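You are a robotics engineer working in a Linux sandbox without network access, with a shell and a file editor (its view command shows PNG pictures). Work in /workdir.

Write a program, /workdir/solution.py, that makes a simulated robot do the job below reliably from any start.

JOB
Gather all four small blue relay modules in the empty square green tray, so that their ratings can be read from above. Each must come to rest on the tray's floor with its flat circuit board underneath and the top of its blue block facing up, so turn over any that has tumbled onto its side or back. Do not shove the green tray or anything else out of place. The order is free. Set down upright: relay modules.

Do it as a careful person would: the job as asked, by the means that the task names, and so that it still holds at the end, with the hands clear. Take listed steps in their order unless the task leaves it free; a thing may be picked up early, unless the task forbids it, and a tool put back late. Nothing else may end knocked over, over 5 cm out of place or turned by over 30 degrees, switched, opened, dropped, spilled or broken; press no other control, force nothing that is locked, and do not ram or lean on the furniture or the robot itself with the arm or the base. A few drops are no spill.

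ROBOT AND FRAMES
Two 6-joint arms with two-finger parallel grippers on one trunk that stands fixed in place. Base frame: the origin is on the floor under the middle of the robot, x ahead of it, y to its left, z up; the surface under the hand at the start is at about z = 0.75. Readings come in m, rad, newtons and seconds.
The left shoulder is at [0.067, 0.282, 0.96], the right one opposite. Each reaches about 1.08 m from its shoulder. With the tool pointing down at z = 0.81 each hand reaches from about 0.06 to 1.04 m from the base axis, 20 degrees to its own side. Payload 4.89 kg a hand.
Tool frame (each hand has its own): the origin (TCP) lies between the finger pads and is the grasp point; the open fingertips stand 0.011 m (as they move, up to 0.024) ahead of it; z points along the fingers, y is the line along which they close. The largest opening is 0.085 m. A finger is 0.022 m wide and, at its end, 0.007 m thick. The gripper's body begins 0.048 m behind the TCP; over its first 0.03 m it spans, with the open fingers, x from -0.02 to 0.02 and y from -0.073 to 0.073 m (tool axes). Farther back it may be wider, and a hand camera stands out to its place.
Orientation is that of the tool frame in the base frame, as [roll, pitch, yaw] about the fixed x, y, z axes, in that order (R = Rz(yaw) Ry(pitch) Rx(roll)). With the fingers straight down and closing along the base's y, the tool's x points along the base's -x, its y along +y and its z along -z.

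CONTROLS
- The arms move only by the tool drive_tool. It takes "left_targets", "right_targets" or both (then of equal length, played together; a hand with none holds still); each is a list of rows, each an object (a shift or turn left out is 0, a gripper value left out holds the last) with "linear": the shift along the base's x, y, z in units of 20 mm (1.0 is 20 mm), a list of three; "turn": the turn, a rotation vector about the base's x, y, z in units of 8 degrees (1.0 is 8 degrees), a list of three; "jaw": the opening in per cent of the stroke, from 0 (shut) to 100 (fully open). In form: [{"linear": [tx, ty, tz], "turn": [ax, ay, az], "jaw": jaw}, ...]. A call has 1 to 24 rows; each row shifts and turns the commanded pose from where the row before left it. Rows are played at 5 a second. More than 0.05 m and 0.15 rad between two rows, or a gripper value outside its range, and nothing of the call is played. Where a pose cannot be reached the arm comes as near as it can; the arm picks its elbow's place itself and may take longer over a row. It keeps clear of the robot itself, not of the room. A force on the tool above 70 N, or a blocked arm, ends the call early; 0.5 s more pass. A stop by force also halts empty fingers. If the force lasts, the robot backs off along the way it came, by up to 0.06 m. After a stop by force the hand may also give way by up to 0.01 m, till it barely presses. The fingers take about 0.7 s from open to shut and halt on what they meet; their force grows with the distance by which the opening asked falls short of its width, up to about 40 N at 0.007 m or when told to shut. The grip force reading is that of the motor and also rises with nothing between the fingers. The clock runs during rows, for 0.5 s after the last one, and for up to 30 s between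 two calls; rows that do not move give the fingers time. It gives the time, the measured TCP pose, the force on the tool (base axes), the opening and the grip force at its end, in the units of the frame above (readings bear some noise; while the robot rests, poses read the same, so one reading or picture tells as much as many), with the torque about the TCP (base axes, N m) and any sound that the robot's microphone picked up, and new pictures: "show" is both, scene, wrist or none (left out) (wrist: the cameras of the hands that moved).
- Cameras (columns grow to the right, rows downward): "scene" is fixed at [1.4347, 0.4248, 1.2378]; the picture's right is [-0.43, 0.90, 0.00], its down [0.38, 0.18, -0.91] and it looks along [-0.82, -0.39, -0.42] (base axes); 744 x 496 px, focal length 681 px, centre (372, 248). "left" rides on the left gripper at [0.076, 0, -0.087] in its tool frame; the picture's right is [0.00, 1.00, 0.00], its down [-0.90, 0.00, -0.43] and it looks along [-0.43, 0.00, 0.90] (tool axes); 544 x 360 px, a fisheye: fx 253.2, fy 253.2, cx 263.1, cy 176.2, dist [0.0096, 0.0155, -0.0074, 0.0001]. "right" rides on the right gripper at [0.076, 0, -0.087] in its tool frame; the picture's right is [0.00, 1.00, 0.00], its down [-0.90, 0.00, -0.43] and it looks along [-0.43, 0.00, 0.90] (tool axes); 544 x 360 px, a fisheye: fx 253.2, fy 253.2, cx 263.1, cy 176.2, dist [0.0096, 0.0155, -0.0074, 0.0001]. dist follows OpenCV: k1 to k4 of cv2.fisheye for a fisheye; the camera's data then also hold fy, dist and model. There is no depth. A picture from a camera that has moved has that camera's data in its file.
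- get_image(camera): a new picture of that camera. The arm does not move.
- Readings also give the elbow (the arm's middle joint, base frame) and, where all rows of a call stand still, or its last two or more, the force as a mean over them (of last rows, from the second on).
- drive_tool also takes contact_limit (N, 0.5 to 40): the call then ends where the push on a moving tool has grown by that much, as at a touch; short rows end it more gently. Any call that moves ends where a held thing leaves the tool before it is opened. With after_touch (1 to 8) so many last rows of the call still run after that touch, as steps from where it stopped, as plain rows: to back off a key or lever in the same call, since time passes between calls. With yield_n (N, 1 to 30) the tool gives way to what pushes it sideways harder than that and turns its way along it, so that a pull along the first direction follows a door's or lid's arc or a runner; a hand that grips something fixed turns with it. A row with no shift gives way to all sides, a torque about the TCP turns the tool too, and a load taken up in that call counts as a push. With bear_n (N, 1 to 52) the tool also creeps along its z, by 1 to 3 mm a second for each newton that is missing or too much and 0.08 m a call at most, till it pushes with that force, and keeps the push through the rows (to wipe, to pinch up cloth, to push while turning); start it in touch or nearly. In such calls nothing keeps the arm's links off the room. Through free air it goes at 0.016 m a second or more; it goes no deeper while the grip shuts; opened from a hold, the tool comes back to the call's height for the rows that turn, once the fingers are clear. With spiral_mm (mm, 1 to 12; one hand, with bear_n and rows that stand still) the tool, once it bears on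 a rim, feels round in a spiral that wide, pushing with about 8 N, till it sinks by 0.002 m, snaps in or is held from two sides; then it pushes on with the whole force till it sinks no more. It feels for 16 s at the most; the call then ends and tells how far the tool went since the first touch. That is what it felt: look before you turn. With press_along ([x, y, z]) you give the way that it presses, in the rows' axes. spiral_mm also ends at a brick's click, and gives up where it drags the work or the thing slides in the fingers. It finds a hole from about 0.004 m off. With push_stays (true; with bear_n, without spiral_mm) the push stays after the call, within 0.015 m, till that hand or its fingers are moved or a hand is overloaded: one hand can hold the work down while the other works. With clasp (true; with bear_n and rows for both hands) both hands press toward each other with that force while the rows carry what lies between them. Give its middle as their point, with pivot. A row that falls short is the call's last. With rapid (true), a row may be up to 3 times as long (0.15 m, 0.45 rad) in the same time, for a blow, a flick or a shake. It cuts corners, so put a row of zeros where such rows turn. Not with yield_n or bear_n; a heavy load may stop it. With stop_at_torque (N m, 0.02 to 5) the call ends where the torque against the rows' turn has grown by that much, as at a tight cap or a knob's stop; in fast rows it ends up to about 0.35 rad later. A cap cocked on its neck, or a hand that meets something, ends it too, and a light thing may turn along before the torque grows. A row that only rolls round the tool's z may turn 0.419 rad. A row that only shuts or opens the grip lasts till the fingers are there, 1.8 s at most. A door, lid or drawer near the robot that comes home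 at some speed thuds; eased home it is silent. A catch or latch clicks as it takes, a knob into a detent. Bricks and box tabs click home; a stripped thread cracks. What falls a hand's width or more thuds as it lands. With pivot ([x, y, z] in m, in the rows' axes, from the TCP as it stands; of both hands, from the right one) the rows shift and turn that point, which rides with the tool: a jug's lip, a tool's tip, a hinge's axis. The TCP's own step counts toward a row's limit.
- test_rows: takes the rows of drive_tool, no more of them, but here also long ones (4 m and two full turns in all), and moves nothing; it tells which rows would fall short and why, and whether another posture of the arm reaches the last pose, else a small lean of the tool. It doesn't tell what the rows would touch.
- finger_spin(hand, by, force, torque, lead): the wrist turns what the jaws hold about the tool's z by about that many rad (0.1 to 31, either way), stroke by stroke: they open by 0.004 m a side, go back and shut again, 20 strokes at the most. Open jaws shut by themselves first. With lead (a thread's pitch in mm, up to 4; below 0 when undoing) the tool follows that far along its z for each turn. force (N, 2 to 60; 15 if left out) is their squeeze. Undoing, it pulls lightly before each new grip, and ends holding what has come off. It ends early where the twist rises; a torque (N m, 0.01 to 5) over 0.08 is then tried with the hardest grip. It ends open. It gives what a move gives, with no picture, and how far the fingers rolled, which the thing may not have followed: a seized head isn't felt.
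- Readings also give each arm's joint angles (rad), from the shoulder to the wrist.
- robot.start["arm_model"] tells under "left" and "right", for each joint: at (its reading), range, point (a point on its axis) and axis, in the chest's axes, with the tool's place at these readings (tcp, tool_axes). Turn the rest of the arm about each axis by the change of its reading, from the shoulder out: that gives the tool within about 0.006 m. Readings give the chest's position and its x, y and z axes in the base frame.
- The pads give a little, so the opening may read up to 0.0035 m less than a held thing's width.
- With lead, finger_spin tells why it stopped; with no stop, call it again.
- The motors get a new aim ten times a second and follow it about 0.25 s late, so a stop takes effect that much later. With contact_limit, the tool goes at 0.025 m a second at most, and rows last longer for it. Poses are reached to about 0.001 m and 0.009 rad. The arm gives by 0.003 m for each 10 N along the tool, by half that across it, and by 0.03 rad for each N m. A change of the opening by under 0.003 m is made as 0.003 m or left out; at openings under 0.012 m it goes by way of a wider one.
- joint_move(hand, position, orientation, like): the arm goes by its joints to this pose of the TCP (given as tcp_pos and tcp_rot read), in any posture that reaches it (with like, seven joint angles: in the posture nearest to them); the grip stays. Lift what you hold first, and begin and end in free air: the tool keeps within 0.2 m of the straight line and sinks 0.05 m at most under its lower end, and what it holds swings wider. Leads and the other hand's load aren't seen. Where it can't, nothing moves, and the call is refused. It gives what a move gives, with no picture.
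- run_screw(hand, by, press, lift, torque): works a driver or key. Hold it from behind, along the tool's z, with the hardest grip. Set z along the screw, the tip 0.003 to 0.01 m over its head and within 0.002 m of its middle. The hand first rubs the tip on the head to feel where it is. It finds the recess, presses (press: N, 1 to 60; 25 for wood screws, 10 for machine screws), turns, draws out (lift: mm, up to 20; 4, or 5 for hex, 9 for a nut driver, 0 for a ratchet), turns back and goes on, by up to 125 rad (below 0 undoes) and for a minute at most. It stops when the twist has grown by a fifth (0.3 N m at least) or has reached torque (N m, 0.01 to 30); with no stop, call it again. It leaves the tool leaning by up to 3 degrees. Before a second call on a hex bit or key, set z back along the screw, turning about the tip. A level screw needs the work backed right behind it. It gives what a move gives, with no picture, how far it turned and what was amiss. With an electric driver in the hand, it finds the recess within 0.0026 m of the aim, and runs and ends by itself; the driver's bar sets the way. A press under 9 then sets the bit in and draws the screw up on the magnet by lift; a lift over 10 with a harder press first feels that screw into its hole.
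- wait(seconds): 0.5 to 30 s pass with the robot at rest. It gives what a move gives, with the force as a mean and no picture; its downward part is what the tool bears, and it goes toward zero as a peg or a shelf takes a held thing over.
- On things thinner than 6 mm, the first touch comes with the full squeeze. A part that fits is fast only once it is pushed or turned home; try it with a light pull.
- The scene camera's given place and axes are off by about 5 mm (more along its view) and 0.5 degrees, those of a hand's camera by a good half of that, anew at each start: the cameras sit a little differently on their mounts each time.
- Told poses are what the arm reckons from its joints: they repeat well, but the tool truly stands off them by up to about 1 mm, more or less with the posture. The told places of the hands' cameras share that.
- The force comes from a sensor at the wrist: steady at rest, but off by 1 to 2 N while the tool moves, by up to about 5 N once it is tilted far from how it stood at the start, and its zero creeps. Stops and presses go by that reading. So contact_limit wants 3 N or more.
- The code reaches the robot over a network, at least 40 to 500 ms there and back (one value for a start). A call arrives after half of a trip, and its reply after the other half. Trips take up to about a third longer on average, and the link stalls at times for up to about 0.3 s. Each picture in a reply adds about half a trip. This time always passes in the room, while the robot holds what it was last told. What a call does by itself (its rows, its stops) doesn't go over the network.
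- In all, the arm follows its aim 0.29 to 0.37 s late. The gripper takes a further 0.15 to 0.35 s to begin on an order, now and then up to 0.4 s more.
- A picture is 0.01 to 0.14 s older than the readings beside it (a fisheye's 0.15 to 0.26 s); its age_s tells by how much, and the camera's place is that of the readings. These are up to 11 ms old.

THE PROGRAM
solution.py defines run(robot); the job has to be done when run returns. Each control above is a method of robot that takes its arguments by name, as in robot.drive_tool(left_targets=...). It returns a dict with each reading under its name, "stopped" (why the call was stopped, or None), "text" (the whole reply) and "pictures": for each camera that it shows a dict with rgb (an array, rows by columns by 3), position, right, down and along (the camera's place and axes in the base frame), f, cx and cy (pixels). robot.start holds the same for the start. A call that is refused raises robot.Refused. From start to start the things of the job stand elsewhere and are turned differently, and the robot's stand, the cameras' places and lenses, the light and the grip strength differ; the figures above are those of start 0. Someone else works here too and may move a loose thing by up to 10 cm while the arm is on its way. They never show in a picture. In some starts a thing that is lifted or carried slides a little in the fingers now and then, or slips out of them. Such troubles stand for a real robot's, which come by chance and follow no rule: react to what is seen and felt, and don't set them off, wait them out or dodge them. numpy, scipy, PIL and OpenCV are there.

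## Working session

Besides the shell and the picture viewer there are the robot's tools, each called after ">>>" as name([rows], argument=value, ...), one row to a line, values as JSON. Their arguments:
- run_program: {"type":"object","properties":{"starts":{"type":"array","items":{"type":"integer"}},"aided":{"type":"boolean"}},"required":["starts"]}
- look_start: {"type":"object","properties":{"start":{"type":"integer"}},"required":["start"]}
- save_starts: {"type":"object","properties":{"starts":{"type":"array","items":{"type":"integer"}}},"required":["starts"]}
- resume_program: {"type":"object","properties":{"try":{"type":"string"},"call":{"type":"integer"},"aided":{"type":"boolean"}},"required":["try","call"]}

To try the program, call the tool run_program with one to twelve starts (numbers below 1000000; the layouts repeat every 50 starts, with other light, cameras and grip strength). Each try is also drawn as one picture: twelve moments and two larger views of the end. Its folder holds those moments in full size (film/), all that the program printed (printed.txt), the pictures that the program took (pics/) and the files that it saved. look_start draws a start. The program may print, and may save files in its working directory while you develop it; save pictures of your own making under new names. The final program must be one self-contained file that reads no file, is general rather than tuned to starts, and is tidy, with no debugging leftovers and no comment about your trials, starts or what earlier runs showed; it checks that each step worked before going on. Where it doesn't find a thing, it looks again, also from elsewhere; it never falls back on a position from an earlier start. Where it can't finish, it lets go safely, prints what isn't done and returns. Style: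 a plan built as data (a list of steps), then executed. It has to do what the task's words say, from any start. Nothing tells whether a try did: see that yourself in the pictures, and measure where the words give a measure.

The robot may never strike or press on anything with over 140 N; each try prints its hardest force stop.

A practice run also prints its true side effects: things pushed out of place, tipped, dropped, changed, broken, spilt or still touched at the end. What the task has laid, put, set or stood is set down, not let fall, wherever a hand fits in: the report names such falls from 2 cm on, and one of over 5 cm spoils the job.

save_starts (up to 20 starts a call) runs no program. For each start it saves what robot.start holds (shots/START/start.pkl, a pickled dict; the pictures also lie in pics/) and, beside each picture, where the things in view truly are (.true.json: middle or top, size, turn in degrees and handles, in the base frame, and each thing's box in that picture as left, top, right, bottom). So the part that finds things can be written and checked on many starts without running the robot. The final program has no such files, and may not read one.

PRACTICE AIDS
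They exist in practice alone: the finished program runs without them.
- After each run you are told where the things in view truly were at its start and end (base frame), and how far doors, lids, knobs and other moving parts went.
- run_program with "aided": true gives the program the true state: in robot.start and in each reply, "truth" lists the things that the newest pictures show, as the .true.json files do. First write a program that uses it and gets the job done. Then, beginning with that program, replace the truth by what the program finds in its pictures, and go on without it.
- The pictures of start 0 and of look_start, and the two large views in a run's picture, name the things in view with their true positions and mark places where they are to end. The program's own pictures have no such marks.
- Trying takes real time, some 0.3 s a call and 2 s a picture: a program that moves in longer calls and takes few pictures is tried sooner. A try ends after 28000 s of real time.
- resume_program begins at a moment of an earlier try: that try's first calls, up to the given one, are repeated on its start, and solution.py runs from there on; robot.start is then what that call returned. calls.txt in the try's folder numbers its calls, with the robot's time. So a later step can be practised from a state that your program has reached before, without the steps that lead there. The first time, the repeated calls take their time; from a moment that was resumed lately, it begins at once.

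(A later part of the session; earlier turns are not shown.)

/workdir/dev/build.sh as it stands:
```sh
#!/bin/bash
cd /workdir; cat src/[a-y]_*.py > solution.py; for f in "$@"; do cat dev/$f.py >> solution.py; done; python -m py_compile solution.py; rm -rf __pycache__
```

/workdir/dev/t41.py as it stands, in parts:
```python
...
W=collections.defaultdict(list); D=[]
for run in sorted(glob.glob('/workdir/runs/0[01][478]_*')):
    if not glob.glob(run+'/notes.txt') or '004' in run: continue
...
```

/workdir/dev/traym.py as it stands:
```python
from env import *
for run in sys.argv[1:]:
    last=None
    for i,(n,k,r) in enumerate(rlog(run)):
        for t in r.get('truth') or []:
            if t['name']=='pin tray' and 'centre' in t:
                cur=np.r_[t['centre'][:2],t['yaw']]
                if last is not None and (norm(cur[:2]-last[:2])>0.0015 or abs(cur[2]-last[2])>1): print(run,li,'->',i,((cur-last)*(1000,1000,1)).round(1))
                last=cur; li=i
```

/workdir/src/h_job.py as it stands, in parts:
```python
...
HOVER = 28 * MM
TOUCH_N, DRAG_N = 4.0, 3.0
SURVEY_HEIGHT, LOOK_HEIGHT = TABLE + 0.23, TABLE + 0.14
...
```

```bash
cd /workdir/runs; for r in 025_start215; do echo == $r; grep 'MOVE\|!!\|DROP\|limit\|drag' $r/notes.txt | sed 's/tip \[[^]]*\]//; s/camz.*str [0-9./]*//; s/yawY //g; s/tilt /t/g; s/0\.\([0-9][0-9][0-9]\)[0-9]/.\1/g' | tail -26 | cut -c1-170; done; cd ../dev; python traym.py 025_start215
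```

```text
== 025_start215
 102  1597 MOVE (.663 .177 .760 139.9 t0) cost -0.72 left grip 0.18 ax 0 w 0.0 op 0.0  lean 0/0  -> (.025 -.001 .010 -175.3 t0)
 113  1654 drag left tcp [0.644  .151 .793] w 0.0 F [-0.2, 0.1, 1.0] 
 128  1672 MOVE (.651 .197 .760 -51.8 t94) cost 1.30 left grip 0.66 ax 2 w 0.0 op 0.0  lean 0/0  -> (.010 .004 .010 -6.8 t94)
 139  1715 drag left tcp [.643 .171 .792] w 0.0 F [-0.6, 0.6, 3.6] 
 154  1733 MOVE (.646 .179 .760 -65.2 t94) cost 3.98 left grip 0.18 ax 2 w 0.0 op 0.0  lean 0/0  -> (.010 -.001 .010 -19.8 t94)
 164  1774 drag left tcp [.632 .168 .791] w 0.0 F [-0.4, 0.1, 1.0] 
 180  1794 MOVE (.643 .172 .760 -67.7 t94) cost -1.58 left grip 7.13 ax 1 w 30.3 op 37.3  lean 52/42  -> (.660 .310 .758 180.0 t0)
 213  1860 MOVE (.659 .156 .760 123.3 t0) cost -1.66 left grip 0.66 ax 0 w 0.0 op 0.0  lean 0/0  -> (.024 -.002 .010 168.7 t0)
 224  1897 drag left tcp [.637 .155 .793] w 0.0 F [-0.1, 0.3, 1.2] 
 239  1915 MOVE (.654 .157 .760 137.0 t0) cost -3.38 left grip 0.16 ax 1 w 30.3 op 45.3  lean 0/0  -> (.735 .325 .758 180.0 t0)
 271  1981 MOVE (.660 .309 .758 -179.9 t0) cost -5.32 left grip 0.02 ax 0 w 15.0 op 30.0  lean 0/0  -> (.018 -.022 .010 180.0 t0)
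 306  2043 MOVE (.734 .325 .758 179.6 t0) cost -5.28 left grip 0.02 ax 0 w 15.0 op 30.0  lean 0/0  -> (.018 .022 .010 180.0 t0)
```

```bash
cd /workdir/dev; sed -i 's/^TOUCH_N, DRAG_N = 4.0, 3.0/TOUCH_N, DRAG_N = 4.0, 2.0/' ../src/h_job.py; ./build.sh; cp -r ../src src_v11; wc -l ../solution.py; grep -c 'truth\|pickle\|open(' ../solution.py; grep -n 'truth\|pickle\|[^._]open(' ../solution.py; md5sum ../solution.py
```

```text
1552 ../solution.py
5
1434:    def open(self, hand, opening):
4d874b7d6b36555cb65616b904df3a26  ../solution.py
```

>>> run_program(starts=[20,21,22,23,24,25])

```text
start 20: the program ran to its end; ended at 622 s after 367 calls; force stops 0; side effects: none; picture: runs/026_start20/film.png
truly, at the start (base frame, m): relay module middle [0.841, -0.247, 0.762], turned -51.0 degrees; pin tray top [0.665, 0.142, 0.752], turned -135.0 degrees; relay module middle [0.586, 0.001, 0.759], turned 154.0 degrees; relay module middle [0.986, 0.371, 0.759], turned 25.0 degrees; relay module middle [0.627, -0.02, 0.759], turned 61.0 degrees; fuse carrier middle [0.637, -0.213, 0.813], turned -135.0 degrees; pulse dial middle [0.604, -0.165, 0.805], turned to -60.0 degrees (shut -120.0, open 120.0); fire button middle [0.628, -0.129, 0.797], slid to -0.0 (shut 0.0, open 0.002); driver power plug middle [0.726, -0.126, 0.817], turned -135.0 degrees; auto switch middle [0.652, -0.104, 0.8], turned to 8.0 degrees (shut 8.0, open -8.0); coil driver middle [0.654, -0.145, 0.781], turned -135.0 degrees; usb cable middle [0.661, -0.354, 0.782]; pliers handle middle [0.607, -0.303, 0.755], turned to 0.0 degrees (shut 0.0, open 30.0); arm switch middle [0.677, -0.08, 0.8], turned to 8.0 degrees (shut 8.0, open -8.0); long-nose pliers middle [0.575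, -0.315, 0.755], turned 139.0 degrees; sensor wire middle [0.729, -0.359, 0.773]
truly, at the end (base frame, m): relay module middle [0.694, 0.144, 0.761], turned -45.0 degrees; pin tray top [0.665, 0.142, 0.752], turned -135.0 degrees; relay module middle [0.661, 0.114, 0.761], turned 135.0 degrees; relay module middle [0.634, 0.138, 0.761], turned 135.0 degrees; relay module middle [0.666, 0.17, 0.761], turned 135.0 degrees; steel ball middle [0.514, -0.614, 0.798], turned -135.0 degrees; taped coil middle [0.517, -0.59, 0.789], turned -98.0 degrees; speckled track curve middle [0.554, -0.724, 0.787], turned -135.0 degrees; sensor wire middle [0.46, -0.393, 0.754]; sensor wire middle [0.468, -0.393, 0.755]; charcoal track curve middle [0.596, -0.471, 0.783], turned -135.0 degrees; coil lead middle [0.489, -0.38, 0.754]; jumper wire middle [0.657, -0.605, 0.796]; coil lead middle [0.478, -0.373, 0.752]; jumper wire middle [0.669, -0.622, 0.799]; usb plug middle [0.634, -0.53, 0.759], turned 5.0 degrees
truly, parts that move: pulse dial turns from -120 (shut) to 120 (open) degrees: -60 at the start, -60 to -60 on the way, -60 at the end; fire button slides from 0 (shut) to 2 (open) mm: -0 at the start, -0 to -0 on the way, -0 at the end; auto switch turns from 8 (shut) to -8 (open) degrees: 8 at the start, 8 to 8 on the way, 8 at the end; pliers handle turns from 0 (shut) to 30 (open) degrees: 0 at the start, 0 to 0 on the way, 0 at the end; arm switch turns from 8 (shut) to -8 (open) degrees: 8 at the start, 8 to 8 on the way, 8 at the end; volts dial turns from -120 (shut) to 120 (open) degrees: 0 at the start, 0 to 0 on the way, 0 at the end; supply power switch turns from 8 (shut) to -8 (open) degrees: 8 at the start, 8 to 8 on the way, 8 at the end; front long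 box flap turns from 0 (shut) to 190 (open) degrees: 229 at the start, 229 to 229 on the way, 229 at the end
All four relay modules stand upright in the tray.

start 21: the program ran to its end; ended at 631 s after 377 calls; force stops 0; side effects: none; picture: runs/026_start21/film.png
truly, at the start (base frame, m): relay module middle [0.877, -0.283, 0.762], turned -51.0 degrees; pin tray top [0.7, 0.106, 0.752], turned -135.0 degrees; relay module middle [0.642, -0.025, 0.758], turned -139.0 degrees; relay module middle [0.694, 0.28, 0.759], turned 145.0 degrees; relay module middle [0.489, -0.137, 0.759], turned 98.0 degrees; fuse carrier middle [0.673, -0.248, 0.813], turned -135.0 degrees; pulse dial middle [0.639, -0.201, 0.805], turned to -60.0 degrees (shut -120.0, open 120.0); driver power plug middle [0.762, -0.162, 0.817], turned -135.0 degrees; usb cable middle [0.696, -0.389, 0.782]; fire button middle [0.663, -0.164, 0.797], slid to -0.0 (shut 0.0, open 0.002); auto switch middle [0.688, -0.139, 0.8], turned to 8.0 degrees (shut 8.0, open -8.0); coil driver middle [0.689, -0.18, 0.781], turned -135.0 degrees; pliers handle middle [0.642, -0.339, 0.755], turned to 0.0 degrees (shut 0.0, open 30.0); sensor wire middle [0.764, -0.394, 0.773]; sensor wire middle [0.768, -0.392, 0.773]; long-nose pliers middle [0.61, -0.351, 0.755], turned 139.0 degrees
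truly, at the end (base frame, m): relay module middle [0.703, 0.135, 0.761], turned -45.0 degrees; pin tray top [0.7, 0.106, 0.752], turned -135.0 degrees; relay module middle [0.728, 0.11, 0.761], turned 135.0 degrees; relay module middle [0.697, 0.079, 0.761], turned 135.0 degrees; relay module middle [0.672, 0.104, 0.761], turned 135.0 degrees; steel ball middle [0.549, -0.649, 0.798], turned -135.0 degrees; taped coil middle [0.553, -0.625, 0.789], turned -98.0 degrees; sensor wire middle [0.496, -0.428, 0.754]; sensor wire middle [0.504, -0.428, 0.755]; coil lead middle [0.525, -0.415, 0.754]; coil lead middle [0.513, -0.408, 0.752]; charcoal track curve middle [0.631, -0.507, 0.783], turned -135.0 degrees; speckled track curve middle [0.589, -0.759, 0.787], turned -135.0 degrees; usb plug middle [0.669, -0.565, 0.759], turned 5.0 degrees; controller board middle [0.674, -0.619, 0.757], turned 5.0 degrees; long-nose pliers middle [0.61, -0.351, 0.755], turned 139.0 degrees
truly, parts that move: pulse dial turns from -120 (shut) to 120 (open) degrees: -60 at the start, -60 to -60 on the way, -60 at the end; fire button slides from 0 (shut) to 2 (open) mm: -0 at the start, -0 to -0 on the way, -0 at the end; auto switch turns from 8 (shut) to -8 (open) degrees: 8 at the start, 8 to 8 on the way, 8 at the end; pliers handle turns from 0 (shut) to 30 (open) degrees: 0 at the start, 0 to 0 on the way, 0 at the end; arm switch turns from 8 (shut) to -8 (open) degrees: 8 at the start, 8 to 8 on the way, 8 at the end; volts dial turns from -120 (shut) to 120 (open) degrees: 0 at the start, 0 to 0 on the way, 0 at the end; supply power switch turns from 8 (shut) to -8 (open) degrees: 8 at the start, 8 to 8 on the way, 8 at the end; front long box flap turns from 0 (shut)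 to 190 (open) degrees: 229 at the start, 229 to 229 on the way, 229 at the end
carry: the module slipped out of the fingers
carry: the module slipped out of the fingers
All four relay modules stand upright in the tray.

start 22: the program ran to its end; ended at 492 s after 326 calls; force stops 0; side effects: none; picture: runs/026_start22/film.png
truly, at the start (base frame, m): relay module middle [0.77, -0.248, 0.762], turned -51.0 degrees; pin tray top [0.594, 0.141, 0.752], turned -135.0 degrees; relay module middle [0.536, 0.011, 0.758], turned -139.0 degrees; relay module middle [0.624, 0.231, 0.759], turned -175.0 degrees; relay module middle [0.392, 0.099, 0.759], turned -78.0 degrees; fuse carrier middle [0.566, -0.213, 0.813], turned -135.0 degrees; pulse dial middle [0.533, -0.165, 0.805], turned to -60.0 degrees (shut -120.0, open 120.0); driver power plug middle [0.655, -0.127, 0.817], turned -135.0 degrees; pin tray middle [0.594, 0.141, 0.76], turned -135.0 degrees; fire button middle [0.557, -0.129, 0.797], slid to -0.0 (shut 0.0, open 0.002); auto switch middle [0.582, -0.104, 0.8], turned to 8.0 degrees (shut 8.0, open -8.0); usb cable middle [0.59, -0.354, 0.782]; coil driver middle [0.583, -0.145, 0.781], turned -135.0 degrees; arm switch middle [0.606, -0.08, 0.8], turned to 8.0 degrees (shut 8.0, open -8.0); pliers handle middle [0.536, -0.303, 0.755], turned to 0.0 degrees (shut 0.0, open 30.0); sensor wire middle [0.658, -0.359, 0.773]
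truly, at the end (base frame, m): relay module middle [0.623, 0.144, 0.761], turned -45.0 degrees; pin tray top [0.594, 0.141, 0.752], turned -135.0 degrees; relay module middle [0.593, 0.113, 0.761], turned 134.0 degrees; relay module middle [0.598, 0.168, 0.761], turned -45.0 degrees; relay module middle [0.567, 0.137, 0.761], turned -45.0 degrees; coil lead middle [0.412, -0.566, 0.796]; steel ball middle [0.443, -0.614, 0.798], turned -135.0 degrees; taped coil middle [0.446, -0.59, 0.789], turned -98.0 degrees; speckled track curve middle [0.483, -0.724, 0.787], turned -135.0 degrees; jumper wire middle [0.586, -0.605, 0.796]; charcoal track curve middle [0.525, -0.471, 0.783], turned -135.0 degrees; jumper wire middle [0.598, -0.622, 0.799]; jumper wire middle [0.601, -0.61, 0.791]; usb plug middle [0.563, -0.53, 0.759], turned 5.0 degrees; controller board middle [0.568, -0.583, 0.757], turned 5.0 degrees; sensor wire middle [0.39, -0.393, 0.754]
truly, parts that move: pulse dial turns from -120 (shut) to 120 (open) degrees: -60 at the start, -60 to -60 on the way, -60 at the end; fire button slides from 0 (shut) to 2 (open) mm: -0 at the start, -0 to -0 on the way, -0 at the end; auto switch turns from 8 (shut) to -8 (open) degrees: 8 at the start, 8 to 8 on the way, 8 at the end; arm switch turns from 8 (shut) to -8 (open) degrees: 8 at the start, 8 to 8 on the way, 8 at the end; pliers handle turns from 0 (shut) to 30 (open) degrees: 0 at the start, 0 to 0 on the way, 0 at the end; volts dial turns from -120 (shut) to 120 (open) degrees: 0 at the start, 0 to 0 on the way, 0 at the end; supply power switch turns from 8 (shut) to -8 (open) degrees: 8 at the start, 8 to 8 on the way, 8 at the end; front long box flap turns from 0 (shut) to 190 (open) degrees: 229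 at the start, 229 to 229 on the way, 229 at the end
All four relay modules stand upright in the tray.

start 23: the program ran to its end; ended at 508 s after 334 calls; force stops 0; side effects: none; picture: runs/026_start23/film.png
truly, at the start (base frame, m): relay module middle [0.77, -0.247, 0.762], turned -51.0 degrees; pin tray top [0.594, 0.142, 0.752], turned -135.0 degrees; relay module middle [0.536, 0.011, 0.758], turned -139.0 degrees; relay module middle [0.529, 0.192, 0.759], turned 167.0 degrees; relay module middle [0.433, -0.044, 0.759], turned 172.0 degrees; fuse carrier middle [0.566, -0.213, 0.813], turned -135.0 degrees; usb cable middle [0.59, -0.354, 0.782]; coil lead middle [0.645, -0.473, 0.818]; sensor wire middle [0.658, -0.359, 0.773]; sensor wire middle [0.662, -0.357, 0.773]; pulse dial middle [0.533, -0.165, 0.805], turned to -60.0 degrees (shut -120.0, open 120.0); pin tray middle [0.594, 0.142, 0.76], turned -135.0 degrees; pliers handle middle [0.536, -0.303, 0.755], turned to 0.0 degrees (shut 0.0, open 30.0); two-pin connector middle [0.571, -0.346, 0.752], turned -136.0 degrees; bright copper coil middle [0.651, -0.434, 0.789], turned -11.0 degrees; long-nose pliers middle [0.504, -0.315, 0.755], turned 139.0 degrees
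truly, at the end (base frame, m): relay module middle [0.599, 0.171, 0.761], turned -45.0 degrees; pin tray top [0.594, 0.142, 0.752], turned -135.0 degrees; relay module middle [0.622, 0.144, 0.761], turned 135.0 degrees; relay module middle [0.592, 0.113, 0.761], turned 135.0 degrees; relay module middle [0.567, 0.14, 0.761], turned 135.0 degrees; steel ball middle [0.443, -0.614, 0.798], turned -135.0 degrees; taped coil middle [0.447, -0.59, 0.789], turned -98.0 degrees; sensor wire middle [0.511, -0.611, 0.792]; sensor wire middle [0.51, -0.624, 0.791]; speckled track curve middle [0.483, -0.724, 0.787], turned -135.0 degrees; jumper wire middle [0.586, -0.605, 0.796]; charcoal track curve middle [0.525, -0.471, 0.783], turned -135.0 degrees; jumper wire middle [0.598, -0.622, 0.799]; jumper wire middle [0.601, -0.61, 0.791]; usb plug middle [0.563, -0.53, 0.759], turned 5.0 degrees; controller board middle [0.568, -0.583, 0.757], turned 5.0 degrees
truly, parts that move: pulse dial turns from -120 (shut) to 120 (open) degrees: -60 at the start, -60 to -60 on the way, -60 at the end; pliers handle turns from 0 (shut) to 30 (open) degrees: 0 at the start, 0 to 0 on the way, 0 at the end; fire button slides from 0 (shut) to 2 (open) mm: -0 at the start, -0 to -0 on the way, -0 at the end; auto switch turns from 8 (shut) to -8 (open) degrees: 8 at the start, 8 to 8 on the way, 8 at the end; arm switch turns from 8 (shut) to -8 (open) degrees: 8 at the start, 8 to 8 on the way, 8 at the end; volts dial turns from -120 (shut) to 120 (open) degrees: 0 at the start, 0 to 0 on the way, 0 at the end; supply power switch turns from 8 (shut) to -8 (open) degrees: 8 at the start, 8 to 8 on the way, 8 at the end; front long box flap turns from 0 (shut) to 190 (open) degrees: 229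 at the start, 229 to 229 on the way, 229 at the end
All four relay modules stand upright in the tray.

start 24: the program ran to its end; ended at 549 s after 355 calls; force stops 0; side effects: none; picture: runs/026_start24/film.png
truly, at the start (base frame, m): relay module middle [0.841, -0.247, 0.762], turned -51.0 degrees; pin tray top [0.665, 0.142, 0.752], turned -135.0 degrees; relay module middle [0.587, 0.006, 0.758], turned 152.0 degrees; relay module middle [0.722, 0.08, 0.759], turned -126.0 degrees; relay module middle [0.574, -0.096, 0.759], turned 141.0 degrees; fuse carrier middle [0.637, -0.213, 0.813], turned -135.0 degrees; pulse dial middle [0.604, -0.165, 0.805], turned to -60.0 degrees (shut -120.0, open 120.0); driver power plug middle [0.726, -0.126, 0.817], turned -135.0 degrees; fire button middle [0.628, -0.129, 0.797], slid to -0.0 (shut 0.0, open 0.002); usb cable middle [0.661, -0.354, 0.782]; auto switch middle [0.652, -0.104, 0.8], turned to 8.0 degrees (shut 8.0, open -8.0); pin tray middle [0.665, 0.142, 0.76], turned -135.0 degrees; coil driver middle [0.654, -0.145, 0.781], turned -135.0 degrees; pliers handle middle [0.607, -0.303, 0.755], turned to 0.0 degrees (shut 0.0, open 30.0); arm switch middle [0.677, -0.08, 0.8], turned to 8.0 degrees (shut 8.0, open -8.0); long-nose pliers middle [0.575, -0.315, 0.755], turned 139.0 degrees
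truly, at the end (base frame, m): relay module middle [0.662, 0.113, 0.761], turned -45.0 degrees; pin tray top [0.665, 0.142, 0.752], turned -135.0 degrees; relay module middle [0.692, 0.145, 0.761], turned 135.0 degrees; relay module middle [0.635, 0.14, 0.761], turned -45.0 degrees; relay module middle [0.667, 0.169, 0.761], turned 135.0 degrees; coil lead middle [0.483, -0.566, 0.796]; steel ball middle [0.514, -0.614, 0.798], turned -135.0 degrees; taped coil middle [0.517, -0.59, 0.789], turned -98.0 degrees; speckled track curve middle [0.554, -0.724, 0.787], turned -135.0 degrees; sensor wire middle [0.46, -0.393, 0.754]; sensor wire middle [0.468, -0.393, 0.755]; charcoal track curve middle [0.596, -0.471, 0.783], turned -135.0 degrees; coil lead middle [0.489, -0.38, 0.754]; coil lead middle [0.478, -0.373, 0.752]; usb plug middle [0.634, -0.53, 0.759], turned 5.0 degrees; controller board middle [0.639, -0.583, 0.757], turned 5.0 degrees
truly, parts that move: pulse dial turns from -120 (shut) to 120 (open) degrees: -60 at the start, -60 to -60 on the way, -60 at the end; fire button slides from 0 (shut) to 2 (open) mm: -0 at the start, -0 to -0 on the way, -0 at the end; auto switch turns from 8 (shut) to -8 (open) degrees: 8 at the start, 8 to 8 on the way, 8 at the end; pliers handle turns from 0 (shut) to 30 (open) degrees: 0 at the start, 0 to 0 on the way, 0 at the end; arm switch turns from 8 (shut) to -8 (open) degrees: 8 at the start, 8 to 8 on the way, 8 at the end; volts dial turns from -120 (shut) to 120 (open) degrees: 0 at the start, 0 to 0 on the way, 0 at the end; supply power switch turns from 8 (shut) to -8 (open) degrees: 8 at the start, 8 to 8 on the way, 8 at the end; front long box flap turns from 0 (shut) to 190 (open) degrees: 229 at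 the start, 229 to 229 on the way, 229 at the end
All four relay modules stand upright in the tray.

start 25: the program ran to its end; ended at 570 s after 356 calls; force stops 0; side effects: none; picture: runs/026_start25/film.png
truly, at the start (base frame, m): relay module middle [0.877, -0.212, 0.762], turned -51.0 degrees; pin tray top [0.7, 0.177, 0.752], turned -135.0 degrees; relay module middle [0.642, 0.046, 0.758], turned -139.0 degrees; relay module middle [0.762, 0.359, 0.759], turned 50.0 degrees; relay module middle [0.557, 0.081, 0.759], turned -165.0 degrees; pulse dial middle [0.639, -0.13, 0.805], turned to -60.0 degrees (shut -120.0, open 120.0); fuse carrier middle [0.672, -0.177, 0.813], turned -135.0 degrees; fire button middle [0.663, -0.093, 0.797], slid to -0.0 (shut 0.0, open 0.002); auto switch middle [0.688, -0.068, 0.8], turned to 8.0 degrees (shut 8.0, open -8.0); arm switch middle [0.712, -0.044, 0.8], turned to 8.0 degrees (shut 8.0, open -8.0); coil driver middle [0.689, -0.109, 0.781], turned -135.0 degrees; driver power plug middle [0.762, -0.091, 0.817], turned -135.0 degrees; pliers handle middle [0.642, -0.268, 0.755], turned to 0.0 degrees (shut 0.0, open 30.0); long-nose pliers middle [0.61, -0.28, 0.755], turned 139.0 degrees; pin tray middle [0.7, 0.177, 0.76], turned -135.0 degrees; usb cable middle [0.696, -0.319, 0.782]
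truly, at the end (base frame, m): relay module middle [0.729, 0.181, 0.761], turned -45.0 degrees; pin tray top [0.7, 0.177, 0.752], turned -135.0 degrees; relay module middle [0.702, 0.206, 0.761], turned 135.0 degrees; relay module middle [0.697, 0.15, 0.761], turned 135.0 degrees; relay module middle [0.672, 0.175, 0.761], turned -45.0 degrees; steel ball middle [0.549, -0.578, 0.798], turned -135.0 degrees; taped coil middle [0.553, -0.554, 0.789], turned -98.0 degrees; speckled track curve middle [0.589, -0.689, 0.787], turned -135.0 degrees; sensor wire middle [0.496, -0.358, 0.754]; sensor wire middle [0.504, -0.357, 0.755]; charcoal track curve middle [0.631, -0.436, 0.783], turned -135.0 degrees; jumper wire middle [0.692, -0.569, 0.796]; coil lead middle [0.524, -0.345, 0.754]; coil lead middle [0.513, -0.337, 0.752]; jumper wire middle [0.704, -0.587, 0.799]; controller board middle [0.674, -0.548, 0.757], turned 5.0 degrees
truly, parts that move: pulse dial turns from -120 (shut) to 120 (open) degrees: -60 at the start, -60 to -60 on the way, -60 at the end; fire button slides from 0 (shut) to 2 (open) mm: -0 at the start, -0 to -0 on the way, -0 at the end; auto switch turns from 8 (shut) to -8 (open) degrees: 8 at the start, 8 to 8 on the way, 8 at the end; arm switch turns from 8 (shut) to -8 (open) degrees: 8 at the start, 8 to 8 on the way, 8 at the end; pliers handle turns from 0 (shut) to 30 (open) degrees: 0 at the start, 0 to 0 on the way, 0 at the end; volts dial turns from -120 (shut) to 120 (open) degrees: 0 at the start, 0 to 0 on the way, 0 at the end; supply power switch turns from 8 (shut) to -8 (open) degrees: 8 at the start, 8 to 8 on the way, 8 at the end; front long box flap turns from 0 (shut) to 190 (open) degrees: 229 at the start, 229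 to 229 on the way, 229 at the end
centre_over_module: the module doesn't show where it was
All four relay modules stand upright in the tray.
```

```bash
cd /workdir; ls runs/026_start20 runs/026_start20/pics | head -12; ls runs/026_start20/pics | tail -3; cat > dev/ends.py <<'EOF'
import sys,glob,cv2,numpy as np
ims=[]
for d in sorted(sum((glob.glob('/workdir/runs/'+a+'_*') for a in sys.argv[1:]),[])):
    f=sorted(glob.glob(d+'/pics/*.png')+glob.glob(d+'/pics/*.jpg'),key=lambda f:int(f.split('/')[-1].split('_')[0]))[-1]
    im=cv2.imread(f); b,g,r=[im[...,i].astype(int) for i in range(3)]
    m=cv2.blur(((g-r>15)&(g-b>5)).astype(np.float32),(91,91)); y,x=np.unravel_index(cv2.GaussianBlur(m,(0,0),25).argmax(),m.shape)
    c=np.pad(im,((100,100),(100,100),(0,0)))[y:y+200,x:x+200]; c=cv2.resize(c,None,fx=1.6,fy=1.6,interpolation=cv2.INTER_CUBIC)
    cv2.putText(c,d.split('_')[-1]+' '+f.split('/')[-1],(4,16),0,0.5,(0,0,255),1); ims.append(c)
while len(ims)%3: ims.append(ims[0]*0)
cv2.imwrite('/workdir/pics/ends.png',np.vstack([np.hstack(ims[i:i+3]) for i in range(0,len(ims),3)]))
EOF
python dev/ends.py 026
```

```text
runs/026_start20:
calls.txt
film
film.png
pics
printed.txt
solution.py

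runs/026_start20/pics:
000_left.json
000_left.png
000_right.json
402_right.png
405_right.json
405_right.png
```

View /workdir/pics/ends.png

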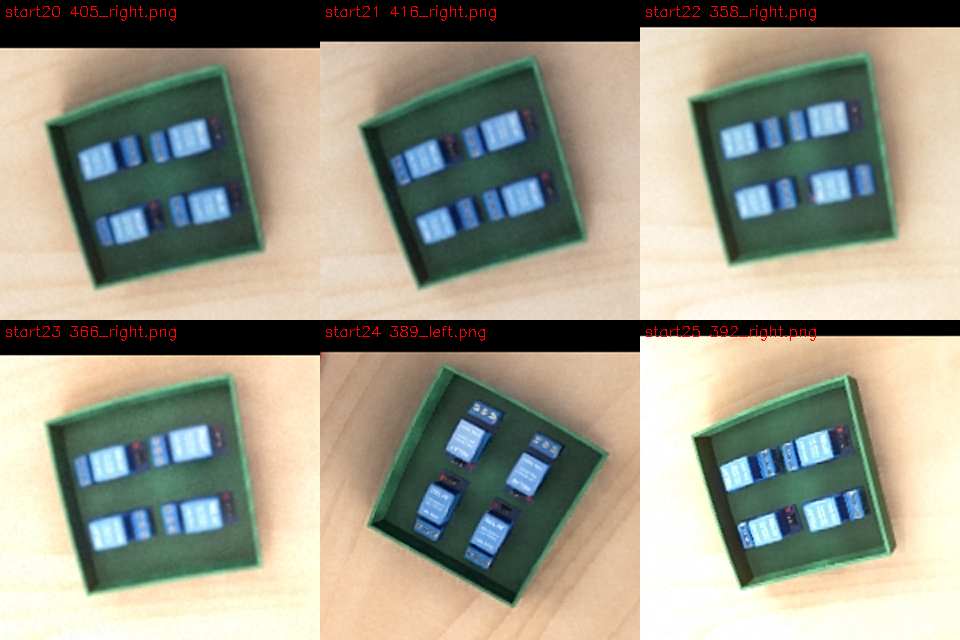

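>>> run_program(starts=[26,27,28,29,30,31])

```text
start 26: the program ran to its end; ended at 3347 s after 1731 calls; force stops 0; side effects: relay tipped; relay tipped; relay on the floor; picture: runs/027_start26/film.png
truly, at the start (base frame, m): relay module middle [0.877, -0.283, 0.762], turned -51.0 degrees; pin tray top [0.7, 0.106, 0.752], turned -135.0 degrees; relay module middle [0.642, -0.025, 0.758], turned -139.0 degrees; relay module middle [0.78, 0.212, 0.759], turned -154.0 degrees; relay module middle [0.68, -0.003, 0.759], turned -130.0 degrees; fuse carrier middle [0.673, -0.248, 0.813], turned -135.0 degrees; pulse dial middle [0.639, -0.201, 0.805], turned to -60.0 degrees (shut -120.0, open 120.0); fire button middle [0.663, -0.164, 0.797], slid to -0.0 (shut 0.0, open 0.002); pliers handle middle [0.642, -0.339, 0.755], turned to 0.0 degrees (shut 0.0, open 30.0); auto switch middle [0.688, -0.139, 0.8], turned to 8.0 degrees (shut 8.0, open -8.0); usb cable middle [0.696, -0.389, 0.782]; long-nose pliers middle [0.61, -0.351, 0.755], turned 139.0 degrees; coil driver middle [0.689, -0.18, 0.781], turned -135.0 degrees; driver power plug middle [0.762, -0.162, 0.817], turned -135.0 degrees; two-pin connector middle [0.677, -0.381, 0.752], turned -136.0 degrees; arm switch middle [0.712, -0.115, 0.8], turned to 8.0 degrees (shut 8.0, open -8.0)
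truly, at the end (base frame, m): relay module middle [0.877, -0.283, 0.762], turned -51.0 degrees; pin tray top [0.727, 0.104, 0.752], turned -130.0 degrees; relay module middle [0.642, -0.025, 0.758], turned -139.0 degrees; relay module middle [0.739, 0.062, 0.76], turned -38.0 degrees; coil lead middle [0.519, -0.602, 0.796]; taped coil middle [0.553, -0.625, 0.789], turned -98.0 degrees; sensor wire middle [0.496, -0.428, 0.754]; sensor wire middle [0.617, -0.646, 0.792]; sensor wire middle [0.504, -0.428, 0.755]; sensor wire middle [0.616, -0.659, 0.791]; coil lead middle [0.525, -0.415, 0.754]; coil lead middle [0.513, -0.408, 0.752]; charcoal track curve middle [0.631, -0.507, 0.783], turned -135.0 degrees; speckled track curve middle [0.589, -0.759, 0.787], turned -135.0 degrees; jumper wire middle [0.692, -0.64, 0.796]; usb plug middle [0.669, -0.565, 0.759], turned 5.0 degrees
truly, parts that move: pulse dial turns from -120 (shut) to 120 (open) degrees: -60 at the start, -60 to -60 on the way, -60 at the end; fire button slides from 0 (shut) to 2 (open) mm: -0 at the start, -0 to -0 on the way, -0 at the end; pliers handle turns from 0 (shut) to 30 (open) degrees: 0 at the start, 0 to 0 on the way, 0 at the end; auto switch turns from 8 (shut) to -8 (open) degrees: 8 at the start, 8 to 8 on the way, 8 at the end; arm switch turns from 8 (shut) to -8 (open) degrees: 8 at the start, 8 to 8 on the way, 8 at the end; volts dial turns from -120 (shut) to 120 (open) degrees: 0 at the start, 0 to 0 on the way, 0 at the end; supply power switch turns from 8 (shut) to -8 (open) degrees: 8 at the start, 8 to 8 on the way, 8 at the end; front long box flap turns from 0 (shut) to 190 (open) degrees: 229 at the start, 229 to 229 on the way, 229 at the end
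 the fingers met something before they were around the module
lower: the fingers met something before they were around the module
lower: the fingers met something before they were around the module
lower: the fingers met something before they were around the module
lower: the fingers met something before they were around the module
lower: the fingers met something before they were around the module
lower: the fingers met something before they were around the module
lower: the fingers met something before they were around the module
drag: the fingertips sank past the module's top
lower: the fingers met something before they were around the module
lower: the fingers met something before they were around the module
lower: the fingers met something before they were around the module
lower: the fingers met something before they were around the module
lower: the fingers met something before they were around the module
lower: the fingers met something before they were around the module
lower: the fingers met something before they were around the module
lower: the fingers met something before they were around the module
lower: the fingers met something before they were around the module
lower: the fingers met something before they were around the module
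lower: the fingers met something before they were around the module
lower: the fingers met something before they were around the module
lower: the fingers met something before they were around the module
lower: the fingers met something before they were around the module
lower: the fingers met something before they were around the module
lower: the fingers met something before they were around the module
lower: the fingers met something before they were around the module
lower: the fingers met something before they were around the module
lower: the fingers met something before they were around the module
lower: the fingers met something before they were around the module
lower: the fingers met something before they were around the module
lower: the fingers met something before they were around the module
lower: the fingers met something before they were around the module
lower: the fingers met something before they were around the module
lower: the fingers met something before they were around the module
lower: the fingers met something before they were around the module
lower: the fingers met something before they were around the module
Not done: 4 of the relay modules aren't upright in the tray; 1 weren't found.

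start 27: the program ran to its end; ended at 702 s after 362 calls; force stops 0; side effects: none; picture: runs/027_start27/film.png
truly, at the start (base frame, m): relay module middle [0.841, -0.247, 0.762], turned -51.0 degrees; pin tray top [0.665, 0.142, 0.752], turned -135.0 degrees; relay module middle [0.606, 0.011, 0.758], turned -139.0 degrees; relay module middle [0.787, 0.148, 0.759], turned 87.0 degrees; relay module middle [0.462, 0.073, 0.759], turned -55.0 degrees; fuse carrier middle [0.637, -0.213, 0.813], turned -135.0 degrees; pulse dial middle [0.604, -0.165, 0.805], turned to -60.0 degrees (shut -120.0, open 120.0); driver power plug middle [0.726, -0.126, 0.817], turned -135.0 degrees; fire button middle [0.628, -0.129, 0.797], slid to -0.0 (shut 0.0, open 0.002); auto switch middle [0.652, -0.104, 0.8], turned to 8.0 degrees (shut 8.0, open -8.0); coil driver middle [0.654, -0.145, 0.781], turned -135.0 degrees; arm switch middle [0.677, -0.08, 0.8], turned to 8.0 degrees (shut 8.0, open -8.0); usb cable middle [0.661, -0.354, 0.782]; pliers handle middle [0.607, -0.303, 0.755], turned to 0.0 degrees (shut 0.0, open 30.0); long-nose pliers middle [0.575, -0.315, 0.755], turned 139.0 degrees; power lead middle [0.748, -0.057, 0.788]
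truly, at the end (base frame, m): pin tray top [0.665, 0.142, 0.752], turned -135.0 degrees; relay module middle [0.694, 0.144, 0.761], turned 135.0 degrees; relay module middle [0.667, 0.169, 0.761], turned 135.0 degrees; relay module middle [0.637, 0.138, 0.761], turned -45.0 degrees; steel ball middle [0.514, -0.614, 0.798], turned -135.0 degrees; taped coil middle [0.517, -0.59, 0.789], turned -98.0 degrees; speckled track curve middle [0.554, -0.724, 0.787], turned -135.0 degrees; sensor wire middle [0.46, -0.393, 0.754]; sensor wire middle [0.468, -0.393, 0.755]; charcoal track curve middle [0.596, -0.471, 0.783], turned -135.0 degrees; coil lead middle [0.489, -0.38, 0.754]; jumper wire middle [0.657, -0.605, 0.796]; coil lead middle [0.478, -0.373, 0.752]; jumper wire middle [0.669, -0.622, 0.799]; usb plug middle [0.634, -0.53, 0.759], turned 5.0 degrees; jumper wire middle [0.672, -0.61, 0.791]
truly, parts that move: pulse dial turns from -120 (shut) to 120 (open) degrees: -60 at the start, -60 to -60 on the way, -60 at the end; fire button slides from 0 (shut) to 2 (open) mm: -0 at the start, -0 to -0 on the way, -0 at the end; auto switch turns from 8 (shut) to -8 (open) degrees: 8 at the start, 8 to 8 on the way, 8 at the end; arm switch turns from 8 (shut) to -8 (open) degrees: 8 at the start, 8 to 8 on the way, 8 at the end; pliers handle turns from 0 (shut) to 30 (open) degrees: 0 at the start, 0 to 0 on the way, 0 at the end; volts dial turns from -120 (shut) to 120 (open) degrees: 0 at the start, 0 to 0 on the way, 0 at the end; supply power switch turns from 8 (shut) to -8 (open) degrees: 8 at the start, 8 to 8 on the way, 8 at the end; front long box flap turns from 0 (shut) to 190 (open) degrees: 229 at the start, 229 to 229 on the way, 229 at the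 end
centre_over_module: the module doesn't show where it was
All four relay modules stand upright in the tray.

start 28: the program ran to its end; ended at 551 s after 360 calls; force stops 0; side effects: none; picture: runs/027_start28/film.png
truly, at the start (base frame, m): relay module middle [0.877, -0.283, 0.762], turned -51.0 degrees; pin tray top [0.7, 0.106, 0.752], turned -135.0 degrees; relay module middle [0.642, -0.025, 0.758], turned -139.0 degrees; relay module middle [0.951, 0.383, 0.759], turned 167.0 degrees; relay module middle [0.692, -0.032, 0.759], turned 83.0 degrees; fuse carrier middle [0.673, -0.248, 0.813], turned -135.0 degrees; pulse dial middle [0.639, -0.201, 0.805], turned to -60.0 degrees (shut -120.0, open 120.0); pin tray middle [0.7, 0.106, 0.76], turned -135.0 degrees; fire button middle [0.663, -0.164, 0.797], slid to -0.0 (shut 0.0, open 0.002); driver power plug middle [0.762, -0.162, 0.817], turned -135.0 degrees; auto switch middle [0.688, -0.139, 0.8], turned to 8.0 degrees (shut 8.0, open -8.0); coil driver middle [0.689, -0.18, 0.781], turned -135.0 degrees; usb cable middle [0.696, -0.389, 0.782]; pliers handle middle [0.642, -0.339, 0.755], turned to 0.0 degrees (shut 0.0, open 30.0); arm switch middle [0.712, -0.115, 0.8], turned to 8.0 degrees (shut 8.0, open -8.0); long-nose pliers middle [0.61, -0.351, 0.755], turned 139.0 degrees
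truly, at the end (base frame, m): relay module middle [0.728, 0.11, 0.761], turned -45.0 degrees; pin tray top [0.7, 0.106, 0.752], turned -135.0 degrees; relay module middle [0.703, 0.136, 0.761], turned -45.0 degrees; relay module middle [0.696, 0.078, 0.761], turned 135.0 degrees; relay module middle [0.672, 0.104, 0.761], turned 135.0 degrees; taped coil middle [0.553, -0.625, 0.789], turned -98.0 degrees; sensor wire middle [0.496, -0.428, 0.754]; sensor wire middle [0.504, -0.428, 0.755]; coil lead middle [0.525, -0.415, 0.754]; coil lead middle [0.513, -0.408, 0.752]; charcoal track curve middle [0.631, -0.507, 0.783], turned -135.0 degrees; speckled track curve middle [0.589, -0.759, 0.787], turned -135.0 degrees; jumper wire middle [0.692, -0.64, 0.796]; usb plug middle [0.669, -0.565, 0.759], turned 5.0 degrees; controller board middle [0.674, -0.619, 0.757], turned 5.0 degrees; jumper wire middle [0.704, -0.658, 0.799]
truly, parts that move: pulse dial turns from -120 (shut) to 120 (open) degrees: -60 at the start, -60 to -60 on the way, -60 at the end; fire button slides from 0 (shut) to 2 (open) mm: -0 at the start, -0 to -0 on the way, -0 at the end; auto switch turns from 8 (shut) to -8 (open) degrees: 8 at the start, 8 to 8 on the way, 8 at the end; pliers handle turns from 0 (shut) to 30 (open) degrees: 0 at the start, 0 to 0 on the way, 0 at the end; arm switch turns from 8 (shut) to -8 (open) degrees: 8 at the start, 8 to 8 on the way, 8 at the end; volts dial turns from -120 (shut) to 120 (open) degrees: 0 at the start, 0 to 0 on the way, 0 at the end; supply power switch turns from 8 (shut) to -8 (open) degrees: 8 at the start, 8 to 8 on the way, 8 at the end; front long box flap turns from 0 (shut) to 190 (open) degrees: 229 at the start, 229 to 229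 on the way, 229 at the end
centre_over_module: the module doesn't show where it was
All four relay modules stand upright in the tray.

start 29: the program ran to its end; ended at 604 s after 363 calls; force stops 0; side effects: none; picture: runs/027_start29/film.png
truly, at the start (base frame, m): relay module middle [0.806, -0.212, 0.762], turned -51.0 degrees; pin tray top [0.629, 0.177, 0.752], turned -135.0 degrees; relay module middle [0.571, 0.046, 0.758], turned -139.0 degrees; relay module middle [0.786, 0.474, 0.759], turned 85.0 degrees; relay module middle [0.556, 0.114, 0.759], turned -71.0 degrees; fuse carrier middle [0.602, -0.177, 0.813], turned -135.0 degrees; pulse dial middle [0.569, -0.13, 0.805], turned to -60.0 degrees (shut -120.0, open 120.0); driver power plug middle [0.691, -0.091, 0.817], turned -135.0 degrees; fire button middle [0.593, -0.093, 0.797], slid to -0.0 (shut 0.0, open 0.002); auto switch middle [0.617, -0.068, 0.8], turned to 8.0 degrees (shut 8.0, open -8.0); coil driver middle [0.619, -0.11, 0.781], turned -135.0 degrees; usb cable middle [0.625, -0.319, 0.782]; arm switch middle [0.641, -0.044, 0.8], turned to 8.0 degrees (shut 8.0, open -8.0); pliers handle middle [0.572, -0.268, 0.755], turned to 0.0 degrees (shut 0.0, open 30.0); long-nose pliers middle [0.54, -0.28, 0.755], turned 139.0 degrees; sensor wire middle [0.697, -0.322, 0.773]
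truly, at the end (base frame, m): relay module middle [0.627, 0.148, 0.761], turned -45.0 degrees; pin tray top [0.629, 0.177, 0.752], turned -135.0 degrees; relay module middle [0.632, 0.203, 0.761], turned 135.0 degrees; relay module middle [0.658, 0.178, 0.761], turned 135.0 degrees; relay module middle [0.603, 0.173, 0.761], turned -45.0 degrees; coil lead middle [0.448, -0.531, 0.796]; steel ball middle [0.478, -0.579, 0.798], turned -135.0 degrees; taped coil middle [0.482, -0.555, 0.789], turned -98.0 degrees; sensor wire middle [0.545, -0.588, 0.791]; speckled track curve middle [0.518, -0.689, 0.787], turned -135.0 degrees; jumper wire middle [0.621, -0.569, 0.796]; jumper wire middle [0.633, -0.587, 0.799]; charcoal track curve middle [0.56, -0.436, 0.783], turned -135.0 degrees; jumper wire middle [0.636, -0.575, 0.791]; controller board middle [0.603, -0.548, 0.757], turned 5.0 degrees; usb plug middle [0.598, -0.494, 0.759], turned 5.0 degrees
truly, parts that move: pulse dial turns from -120 (shut) to 120 (open) degrees: -60 at the start, -60 to -60 on the way, -60 at the end; fire button slides from 0 (shut) to 2 (open) mm: -0 at the start, -0 to -0 on the way, -0 at the end; auto switch turns from 8 (shut) to -8 (open) degrees: 8 at the start, 8 to 8 on the way, 8 at the end; arm switch turns from 8 (shut) to -8 (open) degrees: 8 at the start, 8 to 8 on the way, 8 at the end; pliers handle turns from 0 (shut) to 30 (open) degrees: 0 at the start, 0 to 0 on the way, 0 at the end; volts dial turns from -120 (shut) to 120 (open) degrees: 0 at the start, 0 to 0 on the way, 0 at the end; supply power switch turns from 8 (shut) to -8 (open) degrees: 8 at the start, 8 to 8 on the way, 8 at the end; front long box flap turns from 0 (shut) to 190 (open) degrees: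 229 at the start, 229 to 229 on the way, 229 at the end
centre_over_module: the module doesn't show where it was
All four relay modules stand upright in the tray.

start 30: the program ran to its end; ended at 569 s after 356 calls; force stops 0; side effects: none; picture: runs/027_start30/film.png
truly, at the start (base frame, m): relay module middle [0.806, -0.212, 0.762], turned -51.0 degrees; pin tray top [0.629, 0.177, 0.752], turned -135.0 degrees; relay module middle [0.571, 0.046, 0.758], turned -139.0 degrees; relay module middle [0.836, 0.401, 0.759], turned -177.0 degrees; relay module middle [0.472, 0.098, 0.759], turned -105.0 degrees; pulse dial middle [0.569, -0.13, 0.805], turned to -60.0 degrees (shut -120.0, open 120.0); fuse carrier middle [0.602, -0.177, 0.813], turned -135.0 degrees; fire button middle [0.593, -0.093, 0.797], slid to -0.0 (shut 0.0, open 0.002); auto switch middle [0.617, -0.068, 0.8], turned to 8.0 degrees (shut 8.0, open -8.0); driver power plug middle [0.691, -0.091, 0.817], turned -135.0 degrees; arm switch middle [0.641, -0.044, 0.8], turned to 8.0 degrees (shut 8.0, open -8.0); coil driver middle [0.619, -0.109, 0.781], turned -135.0 degrees; power lead middle [0.713, -0.022, 0.788]; power lead middle [0.719, -0.013, 0.786]; pliers handle middle [0.572, -0.268, 0.755], turned to 0.0 degrees (shut 0.0, open 30.0); long-nose pliers middle [0.54, -0.28, 0.755], turned 139.0 degrees
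truly, at the end (base frame, m): relay module middle [0.658, 0.179, 0.761], turned -45.0 degrees; pin tray top [0.629, 0.177, 0.752], turned -135.0 degrees; relay module middle [0.629, 0.147, 0.761], turned 135.0 degrees; relay module middle [0.634, 0.204, 0.761], turned 135.0 degrees; relay module middle [0.601, 0.171, 0.761], turned -45.0 degrees; coil lead middle [0.448, -0.531, 0.796]; steel ball middle [0.478, -0.578, 0.798], turned -135.0 degrees; taped coil middle [0.482, -0.554, 0.789], turned -98.0 degrees; speckled track curve middle [0.518, -0.689, 0.787], turned -135.0 degrees; jumper wire middle [0.621, -0.569, 0.796]; jumper wire middle [0.634, -0.587, 0.799]; charcoal track curve middle [0.56, -0.436, 0.783], turned -135.0 degrees; jumper wire middle [0.636, -0.575, 0.791]; controller board middle [0.603, -0.548, 0.757], turned 5.0 degrees; usb plug middle [0.599, -0.494, 0.759], turned 5.0 degrees; sensor wire middle [0.425, -0.358, 0.754]
truly, parts that move: pulse dial turns from -120 (shut) to 120 (open) degrees: -60 at the start, -60 to -60 on the way, -60 at the end; fire button slides from 0 (shut) to 2 (open) mm: -0 at the start, -0 to -0 on the way, -0 at the end; auto switch turns from 8 (shut) to -8 (open) degrees: 8 at the start, 8 to 8 on the way, 8 at the end; arm switch turns from 8 (shut) to -8 (open) degrees: 8 at the start, 8 to 8 on the way, 8 at the end; pliers handle turns from 0 (shut) to 30 (open) degrees: 0 at the start, 0 to 0 on the way, 0 at the end; volts dial turns from -120 (shut) to 120 (open) degrees: 0 at the start, 0 to 0 on the way, 0 at the end; supply power switch turns from 8 (shut) to -8 (open) degrees: 8 at the start, 8 to 8 on the way, 8 at the end; front long box flap turns from 0 (shut) to 190 (open) degrees: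 229 at the start, 229 to 229 on the way, 229 at the end
centre_over_module: the module doesn't show where it was
All four relay modules stand upright in the tray.

start 31: the program ran to its end; ended at 537 s after 325 calls; force stops 0; side effects: none; picture: runs/027_start31/film.png
truly, at the start (base frame, m): relay module middle [0.841, -0.248, 0.762], turned -51.0 degrees; pin tray top [0.665, 0.141, 0.752], turned -135.0 degrees; relay module middle [0.606, 0.011, 0.758], turned -139.0 degrees; relay module middle [0.951, 0.39, 0.759], turned -162.0 degrees; relay module middle [0.517, 0.163, 0.759], turned -101.0 degrees; coil lead middle [0.483, -0.566, 0.796]; steel ball middle [0.514, -0.614, 0.798], turned -135.0 degrees; taped coil middle [0.517, -0.59, 0.789], turned -98.0 degrees; speckled track curve middle [0.554, -0.724, 0.787], turned -135.0 degrees; charcoal track curve middle [0.596, -0.471, 0.783], turned -135.0 degrees; jumper wire middle [0.656, -0.605, 0.796]; sensor wire middle [0.46, -0.393, 0.754]; sensor wire middle [0.468, -0.393, 0.755]; jumper wire middle [0.669, -0.622, 0.799]; usb plug middle [0.634, -0.53, 0.759], turned 5.0 degrees; jumper wire middle [0.672, -0.61, 0.791]
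truly, at the end (base frame, m): relay module middle [0.694, 0.144, 0.761], turned -44.0 degrees; pin tray top [0.665, 0.141, 0.752], turned -135.0 degrees; relay module middle [0.663, 0.111, 0.761], turned -45.0 degrees; relay module middle [0.67, 0.169, 0.761], turned -45.0 degrees; relay module middle [0.637, 0.136, 0.761], turned -45.0 degrees; coil lead middle [0.483, -0.566, 0.796]; steel ball middle [0.514, -0.614, 0.798], turned -135.0 degrees; taped coil middle [0.517, -0.59, 0.789], turned -98.0 degrees; speckled track curve middle [0.554, -0.724, 0.787], turned -135.0 degrees; sensor wire middle [0.46, -0.393, 0.754]; sensor wire middle [0.468, -0.393, 0.755]; charcoal track curve middle [0.596, -0.471, 0.783], turned -135.0 degrees; coil lead middle [0.489, -0.38, 0.754]; jumper wire middle [0.656, -0.605, 0.796]; coil lead middle [0.478, -0.373, 0.752]; jumper wire middle [0.669, -0.622, 0.799]
truly, parts that move: pulse dial turns from -120 (shut) to 120 (open) degrees: -60 at the start, -60 to -60 on the way, -60 at the end; fire button slides from 0 (shut) to 2 (open) mm: -0 at the start, -0 to -0 on the way, -0 at the end; auto switch turns from 8 (shut) to -8 (open) degrees: 8 at the start, 8 to 8 on the way, 8 at the end; arm switch turns from 8 (shut) to -8 (open) degrees: 8 at the start, 8 to 8 on the way, 8 at the end; pliers handle turns from 0 (shut) to 30 (open) degrees: 0 at the start, 0 to 0 on the way, 0 at the end; volts dial turns from -120 (shut) to 120 (open) degrees: 0 at the start, 0 to 0 on the way, 0 at the end; supply power switch turns from 8 (shut) to -8 (open) degrees: 8 at the start, 8 to 8 on the way, 8 at the end; front long box flap turns from 0 (shut) to 190 (open) degrees: 229 at the start, 229 to 229 on the way, 229 at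 the end
All four relay modules stand upright in the tray.
```

```bash
cd /workdir; python dev/ends.py 027; uniq -c runs/027_start26/printed.txt | head -40; sed -n 84,240p runs/027_start26/calls.txt | grep -v 'wait' | awk '{printf "%s:%s:%s ", $1,$2,substr($4,1,3)} END {print ""}'; sed -n 100,104p runs/027_start26/calls.txt
```

```text
      1 carry: the module slipped out of the fingers
      4 drag: the fingertips sank past the module's top
      2 carry: the module slipped out of the fingers
     10 lower: the fingers met something before they were around the module
      1 drag: the fingertips sank past the module's top
     27 lower: the fingers met something before they were around the module
      1 Not done: 4 of the relay modules aren't upright in the tray; 1 weren't found.
84:87.4:get 85:123.2:dri 86:124.5:dri 87:125.7:dri 88:128.1:dri 89:129.4:dri 91:131.0:get 92:132.8:dri 94:134.5:get 95:136.3:dri 97:138.2:get 98:140.0:dri 100:141.7:get 101:155.6:dri 102:157.5:dri 103:160.6:dri 104:162.2:dri 105:163.7:dri 107:165.4:get 108:166.8:dri 109:170.2:dri 110:171.9:dri 111:174.0:dri 112:175.8:dri 113:177.1:dri 114:180.4:dri 115:181.6:dri 116:183.3:dri 118:185.1:get 119:186.6:dri 120:191.7:dri 121:193.0:dri 122:194.6:dri 123:196.4:dri 124:197.7:dri 125:199.7:dri 126:201.5:dri 127:202.8:dri 129:204.5:get 130:206.3:dri 132:208.0:get 133:209.9:dri 135:211.5:get 136:213.3:dri 138:215.0:get 139:225.4:dri 141:227.1:get 142:228.9:dri 144:230.7:get 145:232.5:dri 147:234.2:get 148:236.1:dri 150:237.8:get 151:247.5:dri 152:252.3:dri 153:253.6:dri 154:254.8:dri 156:256.6:get 157:258.0:dri 158:261.4:dri 159:263.2:dri 160:265.3:dri 161:267.2:dri 162:270.6:dri 163:271.8:dri 164:273.1:dri 165:275.3:dri 166:277.7:dri 168:279.4:get 169:281.2:dri 171:283.0:get 172:284.9:dri 174:286.6:get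 175:288.5:dri 177:290.3:get 178:305.4:dri 179:306.7:dri 180:307.9:dri 181:310.0:dri 182:314.8:dri 183:316.2:dri 185:318.0:get 186:319.4:dri 187:321.2:dri 188:327.1:dri 189:331.3:dri 190:335.5:dri 191:337.4:dri 192:338.7:dri 193:340.7:dri 194:343.8:dri 195:345.0:dri 197:346.8:get 198:348.6:dri 200:350.2:get 201:352.0:dri 203:353.7:get 204:355.5:dri 206:357.2:get 207:373.1:dri 208:374.9:dri 209:376.8:dri 210:382.7:dri 211:384.7:dri 212:385.9:dri 213:387.2:dri 215:388.9:get 216:390.3:dri 217:392.2:dri 218:397.9:dri 219:402.2:dri 220:406.6:dri 221:410.8:dri 222:412.6:dri 223:414.0:dri 224:416.2:dri 225:418.1:dri 227:419.8:get 228:421.6:dri 230:423.3:get 231:424.9:dri 233:426.7:get 234:428.5:dri 236:430.2:get 237:445.6:dri 238:446.8:dri 239:448.0:dri 240:449.9:dri 
100 141.7 s get_image
101 155.6 s drive_tool
102 157.5 s drive_tool
103 160.6 s drive_tool
104 162.2 s drive_tool
```

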